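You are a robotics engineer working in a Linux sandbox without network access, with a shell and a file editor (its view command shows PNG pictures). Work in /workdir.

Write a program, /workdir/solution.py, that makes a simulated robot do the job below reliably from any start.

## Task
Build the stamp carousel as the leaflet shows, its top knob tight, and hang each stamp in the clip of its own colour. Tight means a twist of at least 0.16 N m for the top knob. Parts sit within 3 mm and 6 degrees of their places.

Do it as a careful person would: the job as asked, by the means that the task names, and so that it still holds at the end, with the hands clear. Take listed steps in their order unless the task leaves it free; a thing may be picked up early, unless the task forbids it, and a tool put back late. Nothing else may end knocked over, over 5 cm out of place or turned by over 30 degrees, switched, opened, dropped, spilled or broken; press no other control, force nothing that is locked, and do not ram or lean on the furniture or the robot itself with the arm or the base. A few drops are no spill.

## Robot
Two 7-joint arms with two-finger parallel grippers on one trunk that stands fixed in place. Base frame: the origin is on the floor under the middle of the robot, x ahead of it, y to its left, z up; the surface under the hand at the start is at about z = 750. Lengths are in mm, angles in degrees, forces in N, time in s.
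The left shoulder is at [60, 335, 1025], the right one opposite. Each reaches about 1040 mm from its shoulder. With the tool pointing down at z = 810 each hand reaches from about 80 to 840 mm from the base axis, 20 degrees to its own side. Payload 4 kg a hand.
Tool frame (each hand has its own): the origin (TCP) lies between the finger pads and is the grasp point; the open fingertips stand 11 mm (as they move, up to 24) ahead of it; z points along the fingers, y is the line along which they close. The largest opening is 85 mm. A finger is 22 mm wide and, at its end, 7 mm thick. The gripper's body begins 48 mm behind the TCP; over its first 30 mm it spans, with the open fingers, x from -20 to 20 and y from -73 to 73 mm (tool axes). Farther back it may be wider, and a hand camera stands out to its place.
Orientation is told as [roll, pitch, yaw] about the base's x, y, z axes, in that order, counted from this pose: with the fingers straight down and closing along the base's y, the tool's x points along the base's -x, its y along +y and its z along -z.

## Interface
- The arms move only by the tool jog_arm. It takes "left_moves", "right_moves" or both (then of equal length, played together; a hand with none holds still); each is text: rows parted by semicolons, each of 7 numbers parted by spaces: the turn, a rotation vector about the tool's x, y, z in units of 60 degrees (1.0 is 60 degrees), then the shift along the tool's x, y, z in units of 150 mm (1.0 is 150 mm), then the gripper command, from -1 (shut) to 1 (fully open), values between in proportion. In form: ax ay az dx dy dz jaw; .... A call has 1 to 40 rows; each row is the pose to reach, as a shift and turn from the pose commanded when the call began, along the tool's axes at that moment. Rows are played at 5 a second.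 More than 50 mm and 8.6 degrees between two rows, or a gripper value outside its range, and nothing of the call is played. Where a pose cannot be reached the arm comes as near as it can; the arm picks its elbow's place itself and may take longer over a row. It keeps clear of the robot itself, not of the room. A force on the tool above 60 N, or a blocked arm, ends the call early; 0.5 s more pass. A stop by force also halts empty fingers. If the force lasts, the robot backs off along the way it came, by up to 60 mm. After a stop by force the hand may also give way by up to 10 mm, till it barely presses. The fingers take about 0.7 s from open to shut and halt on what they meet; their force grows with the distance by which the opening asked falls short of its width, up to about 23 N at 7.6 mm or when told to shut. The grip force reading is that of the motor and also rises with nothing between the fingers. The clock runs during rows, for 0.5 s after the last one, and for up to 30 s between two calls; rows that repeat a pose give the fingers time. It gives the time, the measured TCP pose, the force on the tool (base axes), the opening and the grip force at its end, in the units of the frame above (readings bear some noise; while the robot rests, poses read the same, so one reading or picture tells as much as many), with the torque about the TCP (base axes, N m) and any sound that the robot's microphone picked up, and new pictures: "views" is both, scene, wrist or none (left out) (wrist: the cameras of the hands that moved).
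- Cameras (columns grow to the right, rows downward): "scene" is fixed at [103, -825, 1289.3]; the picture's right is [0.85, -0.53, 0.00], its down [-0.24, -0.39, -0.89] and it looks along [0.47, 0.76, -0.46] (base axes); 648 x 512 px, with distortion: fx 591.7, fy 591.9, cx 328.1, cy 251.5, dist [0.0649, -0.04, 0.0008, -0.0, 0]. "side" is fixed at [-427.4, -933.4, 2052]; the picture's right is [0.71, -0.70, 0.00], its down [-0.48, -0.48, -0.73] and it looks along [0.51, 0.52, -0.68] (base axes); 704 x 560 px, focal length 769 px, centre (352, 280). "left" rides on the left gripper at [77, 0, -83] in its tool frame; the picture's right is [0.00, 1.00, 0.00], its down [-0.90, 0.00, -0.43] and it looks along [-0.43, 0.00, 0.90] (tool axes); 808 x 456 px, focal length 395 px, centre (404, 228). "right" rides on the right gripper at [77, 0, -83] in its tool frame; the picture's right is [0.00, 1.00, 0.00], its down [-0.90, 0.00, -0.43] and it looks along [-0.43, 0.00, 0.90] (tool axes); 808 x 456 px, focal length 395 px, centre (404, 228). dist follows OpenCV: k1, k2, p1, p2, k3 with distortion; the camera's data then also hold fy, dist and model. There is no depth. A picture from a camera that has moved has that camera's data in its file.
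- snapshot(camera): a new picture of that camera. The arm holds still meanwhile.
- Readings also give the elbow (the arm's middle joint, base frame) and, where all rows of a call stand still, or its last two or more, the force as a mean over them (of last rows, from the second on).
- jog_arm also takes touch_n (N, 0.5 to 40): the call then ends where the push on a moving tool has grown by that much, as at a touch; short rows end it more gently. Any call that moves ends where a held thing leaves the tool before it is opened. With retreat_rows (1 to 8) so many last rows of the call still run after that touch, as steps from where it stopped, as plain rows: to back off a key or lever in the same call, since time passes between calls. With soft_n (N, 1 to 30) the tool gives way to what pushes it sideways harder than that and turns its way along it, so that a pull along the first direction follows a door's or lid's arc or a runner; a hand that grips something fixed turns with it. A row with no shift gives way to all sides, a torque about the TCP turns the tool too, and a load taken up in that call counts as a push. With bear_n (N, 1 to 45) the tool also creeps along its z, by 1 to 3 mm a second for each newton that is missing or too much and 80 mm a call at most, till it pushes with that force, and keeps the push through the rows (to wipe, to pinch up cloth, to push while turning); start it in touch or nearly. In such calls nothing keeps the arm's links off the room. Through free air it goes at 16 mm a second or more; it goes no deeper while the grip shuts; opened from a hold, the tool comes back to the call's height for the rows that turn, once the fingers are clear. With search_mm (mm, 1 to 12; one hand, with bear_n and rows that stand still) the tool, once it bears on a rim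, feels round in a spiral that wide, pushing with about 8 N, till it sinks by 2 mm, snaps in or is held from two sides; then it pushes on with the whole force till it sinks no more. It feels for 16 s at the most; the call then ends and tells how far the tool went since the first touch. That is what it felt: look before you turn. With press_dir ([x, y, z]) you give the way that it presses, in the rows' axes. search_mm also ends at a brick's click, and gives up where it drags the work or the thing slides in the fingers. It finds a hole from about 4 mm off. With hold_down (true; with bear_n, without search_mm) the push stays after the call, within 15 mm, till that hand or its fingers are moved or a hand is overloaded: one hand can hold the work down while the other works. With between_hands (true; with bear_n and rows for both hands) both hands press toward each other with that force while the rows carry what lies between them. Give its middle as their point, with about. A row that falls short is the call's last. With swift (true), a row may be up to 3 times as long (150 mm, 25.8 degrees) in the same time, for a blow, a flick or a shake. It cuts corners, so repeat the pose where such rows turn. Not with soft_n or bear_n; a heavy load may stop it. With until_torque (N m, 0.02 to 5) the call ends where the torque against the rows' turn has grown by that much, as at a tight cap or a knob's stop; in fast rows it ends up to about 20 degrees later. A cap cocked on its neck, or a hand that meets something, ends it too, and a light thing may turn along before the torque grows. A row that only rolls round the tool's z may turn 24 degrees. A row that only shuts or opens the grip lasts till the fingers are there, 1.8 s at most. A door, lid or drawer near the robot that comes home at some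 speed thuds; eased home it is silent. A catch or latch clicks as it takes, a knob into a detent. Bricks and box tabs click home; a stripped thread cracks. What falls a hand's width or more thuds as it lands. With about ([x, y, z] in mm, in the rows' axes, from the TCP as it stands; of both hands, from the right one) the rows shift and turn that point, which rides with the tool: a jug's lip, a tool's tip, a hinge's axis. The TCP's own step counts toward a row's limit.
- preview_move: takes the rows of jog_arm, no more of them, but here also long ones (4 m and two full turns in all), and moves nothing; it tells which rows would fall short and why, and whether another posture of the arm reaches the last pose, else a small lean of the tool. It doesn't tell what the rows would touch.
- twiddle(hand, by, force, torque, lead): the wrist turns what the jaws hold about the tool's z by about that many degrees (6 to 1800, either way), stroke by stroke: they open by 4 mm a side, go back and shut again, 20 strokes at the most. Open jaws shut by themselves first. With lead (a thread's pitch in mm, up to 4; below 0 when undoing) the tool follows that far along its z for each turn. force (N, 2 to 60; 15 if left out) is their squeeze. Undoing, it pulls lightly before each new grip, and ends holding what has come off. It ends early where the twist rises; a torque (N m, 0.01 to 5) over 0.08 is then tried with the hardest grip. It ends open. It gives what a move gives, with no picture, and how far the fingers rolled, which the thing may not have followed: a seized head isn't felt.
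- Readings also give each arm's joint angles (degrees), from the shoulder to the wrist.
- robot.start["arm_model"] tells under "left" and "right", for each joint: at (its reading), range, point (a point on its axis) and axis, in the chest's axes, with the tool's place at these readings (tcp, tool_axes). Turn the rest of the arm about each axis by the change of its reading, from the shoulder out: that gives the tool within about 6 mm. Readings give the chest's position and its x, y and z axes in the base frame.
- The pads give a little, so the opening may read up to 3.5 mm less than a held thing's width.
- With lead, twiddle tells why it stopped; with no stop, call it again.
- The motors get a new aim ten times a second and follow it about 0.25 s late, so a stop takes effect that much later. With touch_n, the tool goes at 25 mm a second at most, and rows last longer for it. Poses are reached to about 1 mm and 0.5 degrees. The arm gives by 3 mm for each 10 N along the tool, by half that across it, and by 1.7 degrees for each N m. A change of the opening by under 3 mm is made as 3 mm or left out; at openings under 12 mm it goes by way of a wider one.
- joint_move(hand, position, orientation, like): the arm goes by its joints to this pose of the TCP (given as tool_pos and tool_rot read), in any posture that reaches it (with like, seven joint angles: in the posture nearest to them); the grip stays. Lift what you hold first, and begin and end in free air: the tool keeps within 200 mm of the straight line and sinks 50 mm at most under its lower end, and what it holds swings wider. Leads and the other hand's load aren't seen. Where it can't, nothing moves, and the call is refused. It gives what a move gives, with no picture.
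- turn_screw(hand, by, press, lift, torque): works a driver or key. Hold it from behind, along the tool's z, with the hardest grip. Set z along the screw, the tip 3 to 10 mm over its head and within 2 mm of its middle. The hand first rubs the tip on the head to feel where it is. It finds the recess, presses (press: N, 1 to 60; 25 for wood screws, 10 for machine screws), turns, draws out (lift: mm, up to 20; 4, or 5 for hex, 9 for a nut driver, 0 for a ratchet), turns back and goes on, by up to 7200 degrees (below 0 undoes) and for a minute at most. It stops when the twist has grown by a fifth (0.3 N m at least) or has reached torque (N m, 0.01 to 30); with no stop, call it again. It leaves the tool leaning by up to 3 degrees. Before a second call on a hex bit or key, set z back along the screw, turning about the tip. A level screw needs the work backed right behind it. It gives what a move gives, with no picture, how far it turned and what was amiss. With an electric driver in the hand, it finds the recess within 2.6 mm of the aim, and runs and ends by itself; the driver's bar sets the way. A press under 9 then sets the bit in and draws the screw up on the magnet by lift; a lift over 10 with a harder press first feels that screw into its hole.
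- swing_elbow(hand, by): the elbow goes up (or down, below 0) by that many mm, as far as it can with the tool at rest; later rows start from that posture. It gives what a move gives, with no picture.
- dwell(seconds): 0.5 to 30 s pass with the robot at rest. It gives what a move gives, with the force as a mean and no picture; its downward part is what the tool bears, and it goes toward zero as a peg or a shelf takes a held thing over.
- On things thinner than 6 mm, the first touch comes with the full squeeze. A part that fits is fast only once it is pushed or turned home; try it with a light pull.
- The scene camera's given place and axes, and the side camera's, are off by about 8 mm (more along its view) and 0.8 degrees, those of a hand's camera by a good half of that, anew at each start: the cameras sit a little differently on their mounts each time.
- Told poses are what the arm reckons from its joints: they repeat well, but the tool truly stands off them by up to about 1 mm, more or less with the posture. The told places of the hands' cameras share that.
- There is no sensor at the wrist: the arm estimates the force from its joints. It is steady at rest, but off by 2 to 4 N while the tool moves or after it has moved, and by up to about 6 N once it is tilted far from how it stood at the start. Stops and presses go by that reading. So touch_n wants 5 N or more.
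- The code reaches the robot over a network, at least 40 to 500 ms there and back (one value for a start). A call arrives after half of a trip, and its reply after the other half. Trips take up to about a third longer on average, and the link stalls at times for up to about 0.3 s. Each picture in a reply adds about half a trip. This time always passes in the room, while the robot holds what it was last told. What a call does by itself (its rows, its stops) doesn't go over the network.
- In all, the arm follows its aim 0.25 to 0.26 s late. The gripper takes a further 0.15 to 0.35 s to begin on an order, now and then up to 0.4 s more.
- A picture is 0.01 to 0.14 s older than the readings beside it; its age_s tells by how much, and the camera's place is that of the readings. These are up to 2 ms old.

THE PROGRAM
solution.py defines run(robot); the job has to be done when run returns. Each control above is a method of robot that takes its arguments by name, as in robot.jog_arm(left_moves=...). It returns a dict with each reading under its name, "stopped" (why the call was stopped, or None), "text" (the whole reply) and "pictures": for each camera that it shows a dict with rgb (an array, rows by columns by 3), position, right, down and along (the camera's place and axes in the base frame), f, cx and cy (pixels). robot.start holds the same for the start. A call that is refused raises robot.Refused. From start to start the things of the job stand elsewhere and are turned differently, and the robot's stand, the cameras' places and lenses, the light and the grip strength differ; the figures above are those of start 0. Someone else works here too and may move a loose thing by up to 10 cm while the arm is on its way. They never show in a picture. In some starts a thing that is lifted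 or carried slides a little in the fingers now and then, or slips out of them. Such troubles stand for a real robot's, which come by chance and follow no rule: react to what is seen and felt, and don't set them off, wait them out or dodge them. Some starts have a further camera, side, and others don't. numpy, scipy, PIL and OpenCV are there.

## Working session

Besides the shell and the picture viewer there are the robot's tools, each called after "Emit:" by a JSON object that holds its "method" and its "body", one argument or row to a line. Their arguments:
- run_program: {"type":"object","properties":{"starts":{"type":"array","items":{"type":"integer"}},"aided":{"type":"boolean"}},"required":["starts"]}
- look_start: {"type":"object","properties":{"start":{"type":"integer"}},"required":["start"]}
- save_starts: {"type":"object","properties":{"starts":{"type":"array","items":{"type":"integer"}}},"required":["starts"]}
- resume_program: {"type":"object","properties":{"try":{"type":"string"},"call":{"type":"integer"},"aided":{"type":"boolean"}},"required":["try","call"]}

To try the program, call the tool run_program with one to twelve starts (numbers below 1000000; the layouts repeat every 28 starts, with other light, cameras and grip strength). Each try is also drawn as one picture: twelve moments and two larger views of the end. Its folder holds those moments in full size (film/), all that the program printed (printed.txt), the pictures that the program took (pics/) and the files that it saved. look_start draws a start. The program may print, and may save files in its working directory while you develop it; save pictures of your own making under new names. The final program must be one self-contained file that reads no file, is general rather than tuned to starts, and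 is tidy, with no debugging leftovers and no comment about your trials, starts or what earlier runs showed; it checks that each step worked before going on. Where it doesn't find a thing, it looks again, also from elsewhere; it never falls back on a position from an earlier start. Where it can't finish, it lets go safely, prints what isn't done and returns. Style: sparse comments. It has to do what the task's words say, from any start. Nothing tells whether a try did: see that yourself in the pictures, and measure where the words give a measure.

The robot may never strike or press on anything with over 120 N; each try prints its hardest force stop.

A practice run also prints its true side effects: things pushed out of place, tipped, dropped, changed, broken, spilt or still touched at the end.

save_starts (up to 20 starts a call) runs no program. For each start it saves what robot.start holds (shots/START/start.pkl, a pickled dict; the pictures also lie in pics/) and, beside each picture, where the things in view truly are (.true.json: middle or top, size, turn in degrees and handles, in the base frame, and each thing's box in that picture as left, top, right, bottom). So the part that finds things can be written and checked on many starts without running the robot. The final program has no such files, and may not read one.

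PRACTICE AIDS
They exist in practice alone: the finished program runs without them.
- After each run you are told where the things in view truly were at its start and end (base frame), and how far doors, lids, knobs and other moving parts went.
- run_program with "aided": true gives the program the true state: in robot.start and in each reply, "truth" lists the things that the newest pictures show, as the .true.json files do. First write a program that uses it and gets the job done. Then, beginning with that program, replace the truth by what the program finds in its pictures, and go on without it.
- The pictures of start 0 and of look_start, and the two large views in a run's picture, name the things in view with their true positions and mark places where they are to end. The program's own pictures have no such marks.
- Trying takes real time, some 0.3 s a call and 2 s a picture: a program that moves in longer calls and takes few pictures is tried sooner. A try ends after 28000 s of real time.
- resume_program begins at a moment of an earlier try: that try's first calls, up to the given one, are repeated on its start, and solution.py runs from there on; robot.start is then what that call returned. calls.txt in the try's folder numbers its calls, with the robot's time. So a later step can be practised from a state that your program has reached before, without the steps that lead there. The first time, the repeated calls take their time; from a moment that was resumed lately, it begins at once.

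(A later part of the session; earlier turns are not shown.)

```bash
cd /workdir && ls && ls runs/008_start19 && cat runs/008_start19/log.txt | cut -c1-220 && cat runs/008_start19/calls.txt | cut -c1-200
```

```text
all_truth.txt
dev
pics
runs
shots
solution.py
src
start0
tmp
calls.txt
film
film.png
fits0.png
log.txt
pics
printed.txt
solution.py
   8.1 r to [ 308.  -334.8 1060. ] miss [ 0.1  0.2  0.5 -0.1  0.   0. ] F [-0.2  0.5 -0.6] M [-0.04, 0.19, -0.04] w 85.3 
  14.4 l to [301.9 286.  978. ] miss [-0.2  0.5 -0.4 -0.1 -0.1 -0.2] F [1.7 1.7 0.9] M [-0.1, 0.15, -0.06] w 85.3 
       look e [-0.05, -0.04, -0.72, -0.11, -0.06, -0.24]
  20.9 l to [414.3 291.5 978. ] miss [-0.2  0.1  0.   0.1 -0.  -0.3] F [-0.5  0.5 -1. ] M [0.1, -0.05, -0.09] w 85.3 
       look e [-0.13, -0.27, -0.39, 0.05, -0.01, -0.27]
  26.4 l to [427.3 158.5 978. ] miss [-0.1  0.2 -0.1  0.2 -0.  -0.1] F [ 0.4  0.7 -1.8] M [0.0, 0.12, 0.05] w 85.3 
       look e [-0.23, -0.2, -0.82, 0.13, 0.08, -0.09]
  28.8 l to [427.3 328.5 978. ] miss [ 0.4  0.5 -0.3  0.1 -0.  -0.1] F [ 0.2 -1.5 -0.3] M [0.28, 0.01, -0.04] w 85.3 
       look e [0.31, -0.25, -0.87, 0.1, 0.08, -0.06]
  34.7 l to [540.3 291.5 978. ] miss [ 0.1 -0.5  0.  -0.1  0.1 -0.1] F [-0.8  0.3 -0.2] M [-0.01, -0.18, -0.01] w 85.3 
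       look e [-0.08, -0.96, -0.77, -0.15, 0.1, -0.1]
  39.9 l to [427.3 364.5 978. ] miss [-0.2 -0.2 -0.4 -0.2 -0.1 -0.1] F [ 1.9 -1.5 -0.6] M [0.34, 0.29, -0.04] w 85.3 
       look e [-0.14, -1.15, -0.87, -0.25, -0.1, -0.18]
  46.0 l to [ 306.7  334.4 1060. ] miss [ 0.2 -0.  -0.1 -0.1 -0.2  0.3] F [ 1.2  0.  -1.8] M [0.13, 0.09, -0.16] w 85.3 
  54.4 r to [ 274.3 -208.5  978. ] miss [ 0.1 -0.2  0.  -0.3 -0.1 -0. ] F [-0.2  2.6 -3.4] M [-0.52, -0.02, 0.17] w 85.3 
       look e [0.27, -0.76, 0.3, -0.33, -0.15, -0.08]
  56.4 r to [ 414.3 -208.5  978. ] miss [ 0.5 -0.3 -0.4  0.2  0.1 -0. ] F [-0.4  0.  -2.7] M [-0.22, 0.01, 0.05] w 85.3 
       look e [0.28, -0.68, -0.38, 0.16, 0.06, -0.02]
  62.9 r to [427.3 -75.5 978. ] miss [-0.1 -0.4  0.1 -0.   0.1  0.1] F [ 0.4  1.3 -2.7] M [-0.23, 0.11, -0.02] w 85.3 
       look e [-0.29, -1.1, 0.0, -0.08, 0.19, 0.09]
  65.2 r to [ 427.3 -245.5  978. ] miss [-0.4 -0.8  0.2  0.1  0.1  0.1] F [-1.2  2.3 -0.4] M [-0.32, 0.15, -0.05] w 85.3 
       look e [-0.45, -1.21, 0.42, -0.01, 0.13, 0.06]
  70.9 r to [ 540.3 -208.5  978. ] miss [ 0.5  0.2  0.1  0.  -0.1  0.1] F [-1.1  1.9 -2.5] M [-0.35, -0.26, 0.13] w 85.3 
       look e [-0.08, -0.71, 0.14, -0.06, -0.04, 0.09]
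  76.3 r to [ 427.3 -281.5  978. ] miss [-0.  -0.3 -0.3  0.2 -0.  -0.2] F [-0.6  1.1 -1.4] M [-0.29, 0.03, 0.12] w 85.3 
       look e [-0.15, -0.58, -0.21, 0.22, 0.04, -0.18]
survey 116.10522150993347 []
plan first sleeve 0.36321330070495605 left
  98.3 r to [ 308.  -334.8 1060. ] miss [-0.  -0.4  0.3 -0.1  0.  -0.1] F [-0.9  2.1  0.3] M [-0.49, 0.08, -0.03] w 85.3 
 106.8 l to [504.4 229.1 883.9] miss [ 0.1 -0.2 -0.1  0.3  0.1  0. ] F [-0.1 -0.1  0.4] M [0.13, -0.16, 0.12] w 85.3 
 108.4 l to [504.4 229.1 863.5] miss [-0.2  0.2  0.1  0.3  0.1  0. ] F [1.7 0.  1.1] M [0.03, 0.21, 0.07] w 29.9 
 109.5 l to [504.4 229.1 863.5] miss [-0.2  0.1  0.   0.3  0.1  0. ] F [ 1.7 -0.1  1.2] M [0.05, 0.21, 0.07] w 29.9 
       look e [-0.22, -0.63, -0.88, 0.19, 0.07, 0.01]
 110.7 l to [504.3 229.  843.4] miss [ 0.2 -0.1 -0.2  0.1  0.   0.3] F [ 0.2  0.7 -0.5] M [-0.05, 0.02, 0.03] w 29.9 
 112.3 l to [504.3 229.  818.4] miss [-0.6 -0.1  0.   0.2  0.   0.3] F [0.  0.  0.7] M [0.21, -0.03, 0.01] w 29.9 
 113.8 l to [504.3 229.  818.4] miss [-0.6 -0.1  0.3  0.2 -0.1  0.3] F [-0.1  0.1  1. ] M [0.21, -0.03, 0.0] w 17.1 
 114.7 l to [504.3 229.  828.4] miss [ 0.4 -0.1  0.2  0.2 -0.1  0.3] F [-0.2 -0.2 -1.5] M [0.11, -0.01, -0.08] w 17.1 
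 115.8 l to [504.3 229.  888.4] miss [ 0.2 -0.7  0.9  0.2 -0.1  0.3] F [-0.5 -0.6 -1.4] M [0.04, -0.15, -0.11] w 17.1 
       look e [0.39, -1.61, -0.43, 0.14, -0.04, 0.22]
       hold first sleeve 0.76 [-0.4  0.  -0.4] [-0.4 -0.1  0.9]
 117.1 l to [504.3 229.  921. ] miss [-0.2 -0.1  0.1  0.2 -0.1  0.3] F [-0.1 -1.6 -3. ] M [0.28, -0.03, -0.2] w 17.1 
 120.8 l to [489.9  47.8 996.4] miss [ 0.1  0.5 -0.3  0.1 -0.1 -0.1] F [ 0.3  0.7 -1.8] M [-0.01, 0.12, -0.02] w 17.1 
       look e [0.2, 0.04, -0.84, -0.02, -0.05, -0.16]
       hold first sleeve 0.81 [ 0.1 -0.  -0.1] [-0.   0.  -0.3]
       foot 0.67 [490.4  47.9 749.7] [ 0.2 -0.1 -0.2]
 122.0 l to [490.1  47.8 984.1] miss [-0.3 -0.2  0.1  0.1 -0.   0. ] F [-0.2  0.3 -0.8] M [-0.05, -0.05, 0.11] w 17.1 
 123.9 l to [490.1  47.8 875.6] miss [-0.8 -0.4 91.   0.1 -0.   0. ] F [ 0.1 -0.6  0.9] M [0.2, -0.13, 0.07] w 17.1 stopped in row 1 (left hand): the force on the tool changed by as much as was asked; the commanded pose 
1 8.1 s joint_move
2 14.4 s joint_move
3 14.6 s snapshot
4 20.9 s joint_move
5 21.0 s snapshot
6 26.4 s joint_move
7 26.6 s snapshot
8 28.8 s joint_move
9 29.0 s snapshot
10 34.7 s joint_move
11 34.9 s snapshot
12 39.9 s joint_move
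13 40.0 s snapshot
14 46.0 s joint_move
15 54.4 s joint_move
16 54.6 s snapshot
17 56.4 s joint_move
18 56.6 s snapshot
19 62.9 s joint_move
20 63.1 s snapshot
21 65.2 s joint_move
22 65.3 s snapshot
23 70.9 s joint_move
24 71.1 s snapshot
25 76.3 s joint_move
26 76.5 s snapshot
27 98.3 s joint_move
28 106.8 s joint_move
29 108.4 s jog_arm
30 109.5 s jog_arm
31 109.7 s snapshot
32 110.7 s jog_arm
33 112.3 s jog_arm
34 113.8 s jog_arm
35 114.7 s jog_arm
36 115.8 s jog_arm
37 116.0 s snapshot
38 117.1 s jog_arm
39 120.8 s joint_move
40 121.0 s snapshot
41 122.0 s jog_arm
42 123.9 s jog_arm
```

```bash
cd /workdir && wc -l src/*.py dev/*.py && cat src/a_base.py src/b_shape.py src/c_chain.py
```

```text
   102 src/a_base.py
   168 src/b_shape.py
    71 src/c_chain.py
   239 src/d_view.py
   323 src/e_find.py
   203 src/f_scene.py
   389 src/g_job.py
    52 dev/ba0.py
    32 dev/base.py
    36 dev/dbg.py
    77 dev/dims.py
    48 dev/dims2.py
    96 dev/eng0.py
    18 dev/fing.py
    17 dev/fing2.py
    25 dev/kin0.py
    45 dev/lib.py
    19 dev/meas.py
    64 dev/ortho0.py
    36 dev/t_cal.py
    13 dev/t_chain.py
    21 dev/t_find.py
    10 dev/t_mos.py
     8 dev/truth.py
    38 dev/x_arm0.py
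    14 dev/x_phys.py
    16 dev/x_survey.py
  2180 total
"""Builds the stamp carousel and hangs the eight stamps in their clips."""
import math

import cv2
import numpy as np
from scipy.spatial.transform import Rotation

UP = np.array([0.0, 0.0, 1.0])
DOWN = np.diag([-1.0, 1.0, -1.0])
TABLE = 750.0
BOARD = 8.0


class Trouble(Exception):
    """A step could not be done."""


def unit(v):
    v = np.asarray(v, float)
    return v / np.maximum(np.linalg.norm(v, axis=-1, keepdims=True), 1e-9)


def cross(a, b):
    return a[..., [1, 2, 0]] * b[..., [2, 0, 1]] - a[..., [2, 0, 1]] * b[..., [1, 2, 0]]


def grid(*axes):
    return np.stack(np.meshgrid(*axes, indexing="ij"), -1).reshape(-1, len(axes))


def turn(vector):
    """Rotation matrix of a rotation vector in degrees."""
    return cv2.Rodrigues(np.radians(np.asarray(vector, float)))[0]


def turn_of(R):
    return Rotation.from_matrix(R).as_rotvec(degrees=True)


def yawed(angle):
    return turn(UP * angle)


def heading(v):
    return math.degrees(math.atan2(v[1], v[0]))


def toward(angle):
    return yawed(angle)[:, 0]


def wrap(angle, period=360.0):
    return (angle + period / 2) % period - period / 2


def lean(R):
    return math.degrees(math.acos(np.clip(R[2, 2], -1, 1)))


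def across(v):
    return math.hypot(v[0], v[1])


def shortest_turn(a, b):
    axis = cross(a, b)
    return turn(unit(axis) * math.degrees(math.atan2(np.linalg.norm(axis), a @ b)))


class Pose:
    def __init__(self, p=(0, 0, 0), R=np.eye(3)):
        self.p, self.R = np.array(p, float), np.array(R, float)

    def __matmul__(self, other):
        return Pose(self.p + self.R @ other.p, self.R @ other.R)

    def __call__(self, points):
        return self.p + np.asarray(points, float) @ self.R.T

    def __add__(self, shift):
        return Pose(self.p + shift, self.R)

    def local(self, points):
        return (points - self.p) @ self.R

    def inverse(self):
        return Pose(-self.p @ self.R, self.R.T)

    def nudged(self, x):
        return Pose(self.p + x[:3], turn(x[3:6]) @ self.R)

    def offset(self, other):
        return np.r_[other.p - self.p, turn_of(other.R @ self.R.T)]

    def path(self, other, step=45.0, swing=8.0):
        x = self.offset(other)
        n = max(1, math.ceil(max(np.linalg.norm(x[:3]) / step, np.linalg.norm(x[3:]) / swing)))
        return [self.nudged(x * k / n) for k in range(1, n + 1)]


def hand_down(camera_side, tilt=0.0):
    """Tool axes with the camera toward that heading; a tilt raises the camera."""
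    return yawed(camera_side + 180) @ turn([0, tilt, 0]) @ DOWN


class Lathe:
    """A turned solid; with mouth, a sector round the heading 'facing' is cut away."""

    def __init__(self, profile, paint, at=(0, 0), mouth=0.0, facing=0.0, sides=32):
        self.paint, self.at, self.mouth, self.axes = paint, np.array([*at, 0.0]), mouth, yawed(facing)
        profile = np.array(profile, float)
        a = np.radians(facing + np.linspace(mouth, 360 - mouth, sides + 1))
        r, z = profile.T
        self.grid = self.at + np.stack([np.outer(np.cos(a), r), np.outer(np.sin(a), r), np.tile(z, (len(a), 1))], -1)
        self.low, self.high, self.wide = z.min() - 3, z.max() + 3, r.max() + 3
        section = np.zeros((int((self.high - self.low) * 5) + 1, int(self.wide * 5) + 1), np.uint8)
        cv2.fillPoly(section, [np.rint((profile - [0, self.low]) * 5).astype(np.int32)], 1)
        outer, inner = (cv2.distanceTransform(m, cv2.DIST_L2, 5) for m in (1 - section, section))
        self.table = (outer - inner + section) / 5

    def gap(self, points):
        x, y, z = np.moveaxis((points - self.at) @ self.axes, -1, 0)
        r = np.hypot(x, y)
        rc, zc = np.minimum(r, self.wide), np.clip(z, self.low, self.high)
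        d = self.table[((zc - self.low) * 5).astype(int), (rc * 5).astype(int)] + np.hypot(r - rc, z - zc)
        if self.mouth:
            a = math.radians(self.mouth)
            d = np.maximum(d, x * math.sin(a) - abs(y) * math.cos(a))
        return d


class Box:
    mouth = 0.0

    def __init__(self, hx, hy, bottom, top, paint, at=(0, 0)):
        self.paint = paint
        self.centre, self.half = np.array([*at, (bottom + top) / 2]), np.array([hx, hy, (top - bottom) / 2])
        corners = (1, -1), (1, 1), (-1, 1), (-1, -1), (1, -1)
        self.grid = self.centre + self.half * np.array([[[0, 0, -1], [x, y, -1], [x, y, 1], [0, 0, 1]] for x, y in corners])

    def gap(self, points):
        return box_gap(points, self.centre, self.half)


def box_gap(points, centre, half):
    q = abs(points - centre) - half
    return np.linalg.norm(np.maximum(q, 0), axis=-1) + np.minimum(q.max(-1), 0)


class Shape:
    """Edges for fitting to pictures and surface points for colours and clearances."""

    def __init__(self, *solids, pitch=2.5):
        self.solids = solids
        edges, skin = [], []

        def edge(a, b, n1, n2):
            length = np.linalg.norm(b - a)
            if length > 1e-6 and n1 @ n2 < 0.99999:
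                n = max(1, round(length / pitch))
                for t in (np.arange(n) + 0.5) / n:
                    edges.append([*(a + (b - a) * t), *((b - a) / length), *n1, *n2, length / n / pitch])

        for index, solid in enumerate(solids):
            G = solid.grid
            N = unit(cross(G[1:, 1:] - G[:-1, :-1], G[:-1, 1:] - G[1:, :-1]))
            hollow = np.allclose(G[0, 0], G[0, -1])
            for i, j in np.ndindex(N.shape[:2]):
                if j or hollow:
                    edge(G[i, j], G[i + 1, j], N[i, j - 1], N[i, j])
                if i or not solid.mouth:
                    edge(G[i, j], G[i, j + 1], N[i - 1, j], N[i, j])
                (a, b), (c, d) = G[i:i + 2, j:j + 2]
                along = int(np.linalg.norm(b - a) / pitch) + 1
                for t in (np.arange(along) + 0.5) / along:
                    e, f = a + (b - a) * t, c + (d - c) * t
                    n = int(np.linalg.norm(f - e) / pitch) + 1
                    skin += [[*(e + (f - e) * (k + 0.5) / n), *N[i, j], index] for k in range(n)]
            for j in range(N.shape[1] if solid.mouth else 0):
                edge(G[0, j], G[0, j + 1], N[0, j], unit(G[0, 0] - G[1, 0]))
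                edge(G[-1, j], G[-1, j + 1], N[-1, j], unit(G[-1, 0] - G[-2, 0]))
        edges, skin = np.array(edges), np.array(skin)
        edges = edges[self.gap(edges[:, :3]) > -0.4]
        self.points, self.tangents, self.face1, self.face2 = (edges[:, k:k + 3] for k in (0, 3, 6, 9))
        self.length, self.sharp = edges[:, 12], (self.face1 * self.face2).sum(1) < 0.8
        skin = skin[self.gap(skin[:, :3] + skin[:, 3:6]) > 0.3]
        skin = skin[np.unique(np.c_[skin[:, :3] // pitch, np.rint(skin[:, 3:6])], axis=0, return_index=True)[1]]
        self.skin, self.normals = skin[:, :3], skin[:, 3:6]
        self.paints = np.array([solid.paint for solid in solids])[skin[:, 6].astype(int)]
        self.cloud = np.vstack([self.skin, self.points[self.sharp]])
        self.height = max(solid.grid[..., 2].max() for solid in solids)
        self.centre = UP * self.height / 2
        self.radius = np.linalg.norm(self.cloud - self.centre, axis=1).max()

    def gap(self, points):
        return np.min([solid.gap(points) for solid in self.solids], 0)

    def hides(self, points, eye):
        """Which points lie behind this shape; all in its own frame."""
        ray, to_centre = unit(eye - points), self.centre - points
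        middle = (ray * to_centre).sum(1)
        chord = np.sqrt(np.maximum(self.radius ** 2 + middle ** 2 - (to_centre ** 2).sum(1), 0))
        t, end = np.maximum(middle - chord, 1.5), middle + chord
        hidden = np.zeros(len(points), bool)
        live = np.flatnonzero(t < end)
        while len(live):
            steps = t[live, None] + [0, 2, 4]
            gap = self.gap(points[live, None] + ray[live, None] * steps[..., None])
            hidden[live] = gap.min(1) < -0.35
            t[live] += 4 + np.maximum(gap[:, 2], 2)
            live = live[~hidden[live] & (t[live] < end[live])]
        return hidden

    def outline(self, eye):
        """The edge points seen from there, and their weights."""
        ray = eye - self.points
        a, b = (self.face1 * ray).sum(1) > 0, (self.face2 * ray).sum(1) > 0
        i = np.flatnonzero((a != b) | (self.sharp & a & b))
        i = i[~self.hides(self.points[i], eye)]
        return i, self.length[i] * np.where(a[i] != b[i], 1, 0.45)


HUB, SLEEVE, FOOT_TOP, SPINDLE_TOP = 17.0, 52.0, 15.0, 167.5


def wheel_shape(reach):
    solids = [Lathe([(4.25, 0), (14, 0), (14, HUB), (4.25, HUB), (4.25, 0)], "black")]
    for k in range(4):
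        way, half = toward(90 * k)[:2], (reach - 26) / 2
        solids.append(Box(*((5, half) if k % 2 else (half, 5)), 0, 5, "black", way * reach / 2))
        solids.append(Lathe([(8, 0), (14, 0), (14, 5), (8, 5), (8, 0)], str(k), way * reach, 45, 90 * k, 20))
    shape = Shape(*solids)
    shape.reach = reach
    return shape


def stamp_shape(hx, hy, block, neck, head, radius, height):
    handle = [(0, block), (6.4, block), (5, block + 2.7), (5, neck), (radius, head), (radius, height - 3.8),
              (radius - 0.6, height - 1.2), (radius - 2.1, height), (0, height)]
    shape = Shape(Box(hx - 1, hy - 1.1, 0, 3, "rubber"), Box(hx, hy, 3, block, "wood"), Lathe(handle, "0"))
    shape.head, shape.girth, shape.block = head, radius, np.array([hx, hy, block])
    shape.seat = neck + (head - neck) * 3 / (radius - 5)
    return shape


FOOT = Shape(Lathe([(0, 0), (59.7, 0), (59.7, 8), (58.5, 9.3), (0, FOOT_TOP)], "enamel", sides=72),
             Lathe([(0, 14), (3.75, 14), (3.75, SPINDLE_TOP - 2.5), (2.7, SPINDLE_TOP), (0, SPINDLE_TOP)], "steel", sides=24))
TUBE = Shape(Lathe([(4.2, 0), (9, 0), (9, SLEEVE), (4.2, SLEEVE), (4.2, 0)], "steel"))
KNOB = Shape(Lathe([(0, 10), (4, 10), (4, 0), (9, 0), (9, 13), (14.7, 16.5), (14.7, 26), (8, 28.2), (0, 29)], "0"))
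PLANK = Shape(Box(135, 105, 0, BOARD, "wood"), pitch=8)
LARGE_WHEEL, SMALL_WHEEL = wheel_shape(64), wheel_shape(40)
LARGE_STAMP = stamp_shape(23.2, 10.2, 15.8, 38, 45.5, 12.5, 60)
SMALL_STAMP = stamp_shape(12.2, 12.2, 10.4, 29.5, 36, 11.3, 50.5)
TUBE.girth, KNOB.girth, FOOT.girth, LARGE_WHEEL.girth, SMALL_WHEEL.girth = 9, 14.7, 3.75, 14, 14


def fingertip(opening):
    """How far the fingertips stand ahead of the TCP."""
    return math.sqrt(57.5 ** 2 - (min(opening, 85) / 2 - 5.5) ** 2) - 33


def hand_boxes(opening):
    """Centres and half sizes of the boxes that hold the hand, in the tool frame."""
    y, tip = opening / 2, fingertip(opening)
    finger = [(-11, 11, y, y + 7.8, tip - 37.5, tip), (-7.5, 7.5, y + 4, y + 13, tip - 45, tip - 7),
              (-17.5, 17.5, y + 2, y + 28, tip - 58, tip - 36), (-17.5, 17.5, 12, max(y + 40, 68), -90, tip - 55)]
    body = [(-20, 20, -42, 42, -100, -48), (-38, 38, -38, 38, -170, -98), (-46, 46, -46, 46, -330, -140),
            (-54, -30, -25, 25, -118, -83), (62, 100, -15, 15, -114, -81), (30, 75, -15, 15, -125, -98),
            (35, 85, -47, 47, -168, -137)]
    boxes = np.array(finger + [(a, b, -d, -c, e, f) for a, b, c, d, e, f in finger] + body, float)
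    return (boxes[:, ::2] + boxes[:, 1::2]) / 2, (boxes[:, 1::2] - boxes[:, ::2]) / 2


class Chain:
    """Kinematics of one arm."""

    def __init__(self, model, chest):
        self.zero = np.array(model["at"], float)
        self.low, self.high = np.array(model["range"], float).T
        self.axes = unit(np.array(model["axis"]) @ chest.R.T)
        self.points = chest(model["point"])
        self.tool = chest @ Pose(model["tcp"], np.array(model["tool_axes"]).T)
        self.skew = np.array([cross(np.eye(3), a) for a in self.axes])
        self.skew2 = self.skew @ self.skew
        self.shoulder, self.wrist = self.points[1], self.tool.local(self.points[5])

    def forward(self, q):
        """Tool pose, Jacobian and joint places."""
        a = np.radians(q - self.zero)[:, None, None]
        turns = np.eye(3) + np.sin(a) * self.skew + (1 - np.cos(a)) * self.skew2
        shifts = self.points - (turns @ self.points[..., None])[..., 0]
        R, t = np.empty((8, 3, 3)), np.zeros((8, 3))
        R[0] = np.eye(3)
        for k in range(7):
            t[k + 1] = t[k] + R[k] @ shifts[k]
            R[k + 1] = R[k] @ turns[k]
        axes = (R[:7] @ self.axes[..., None])[..., 0]
        joints = (R[:7] @ self.points[..., None])[..., 0] + t[:7]
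        tool = Pose(t[7], R[7]) @ self.tool
        return tool, np.vstack([cross(axes, tool.p - joints).T * math.pi / 180, axes.T]), joints

    def follow(self, q, goal):
        """Least-motion inverse kinematics, as the robot does it for rows."""
        q = q.copy()
        for _ in range(6):
            tool, J, _ = self.forward(q)
            error = np.r_[goal.p - tool.p, np.degrees(cv2.Rodrigues(goal.R @ tool.R.T)[0][:, 0])]
            if abs(error).max() < 0.2:
                return q
            step = J.T @ np.linalg.solve(J @ J.T + 1e-4 * np.eye(6), error)
            q += step
        return None

    def margin(self, q):
        """Degrees left to the nearest joint stop or singular posture."""
        return min((q - self.low).min(), (self.high - q).min(), q[3] - 10, abs(q[5]) - 8)

    def postures(self, goal, swivels):
        """Joint angles that reach the pose, for each swivel and either bend of the wrist."""
        wrist, found = goal(self.wrist), []
        for swivel in swivels:
            q = np.array([0, 35, swivel, 90, 0, 0, 0.0])
            for _ in range(14):
                tool, J, joints = self.forward(q)
                error = wrist - joints[5]
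                if abs(error).max() < 0.5:
                    break
                K = cross(J[3:].T, joints[5] - joints)[[0, 1, 3]].T * math.pi / 180
                step = K.T @ np.linalg.solve(K @ K.T + 1e-3 * np.eye(3), error)
                q[[0, 1, 3]] += step * min(1, 35 / abs(step).max())
            else:
                continue
            z, aim, roll, pitch = tool.R[:, 2], goal.R[:, 2], J[3:, 4], J[3:, 5]
            way = cross(pitch, z)
            q[4] = math.degrees(math.atan2(cross(roll, way) @ aim, way @ aim))
            q[5] = math.degrees(math.acos(np.clip(z @ aim, -1, 1)))
            tool, J, _ = self.forward(q)
            q[6] = turn_of(goal.R @ tool.R.T) @ J[3:, 6]
            for option in (wrap(q), wrap(q * [1, 1, 1, 1, 1, -1, 1] + [0, 0, 0, 0, 180, 0, 180])):
                if self.margin(option) > 2:
                    found.append(option)
        return found
```

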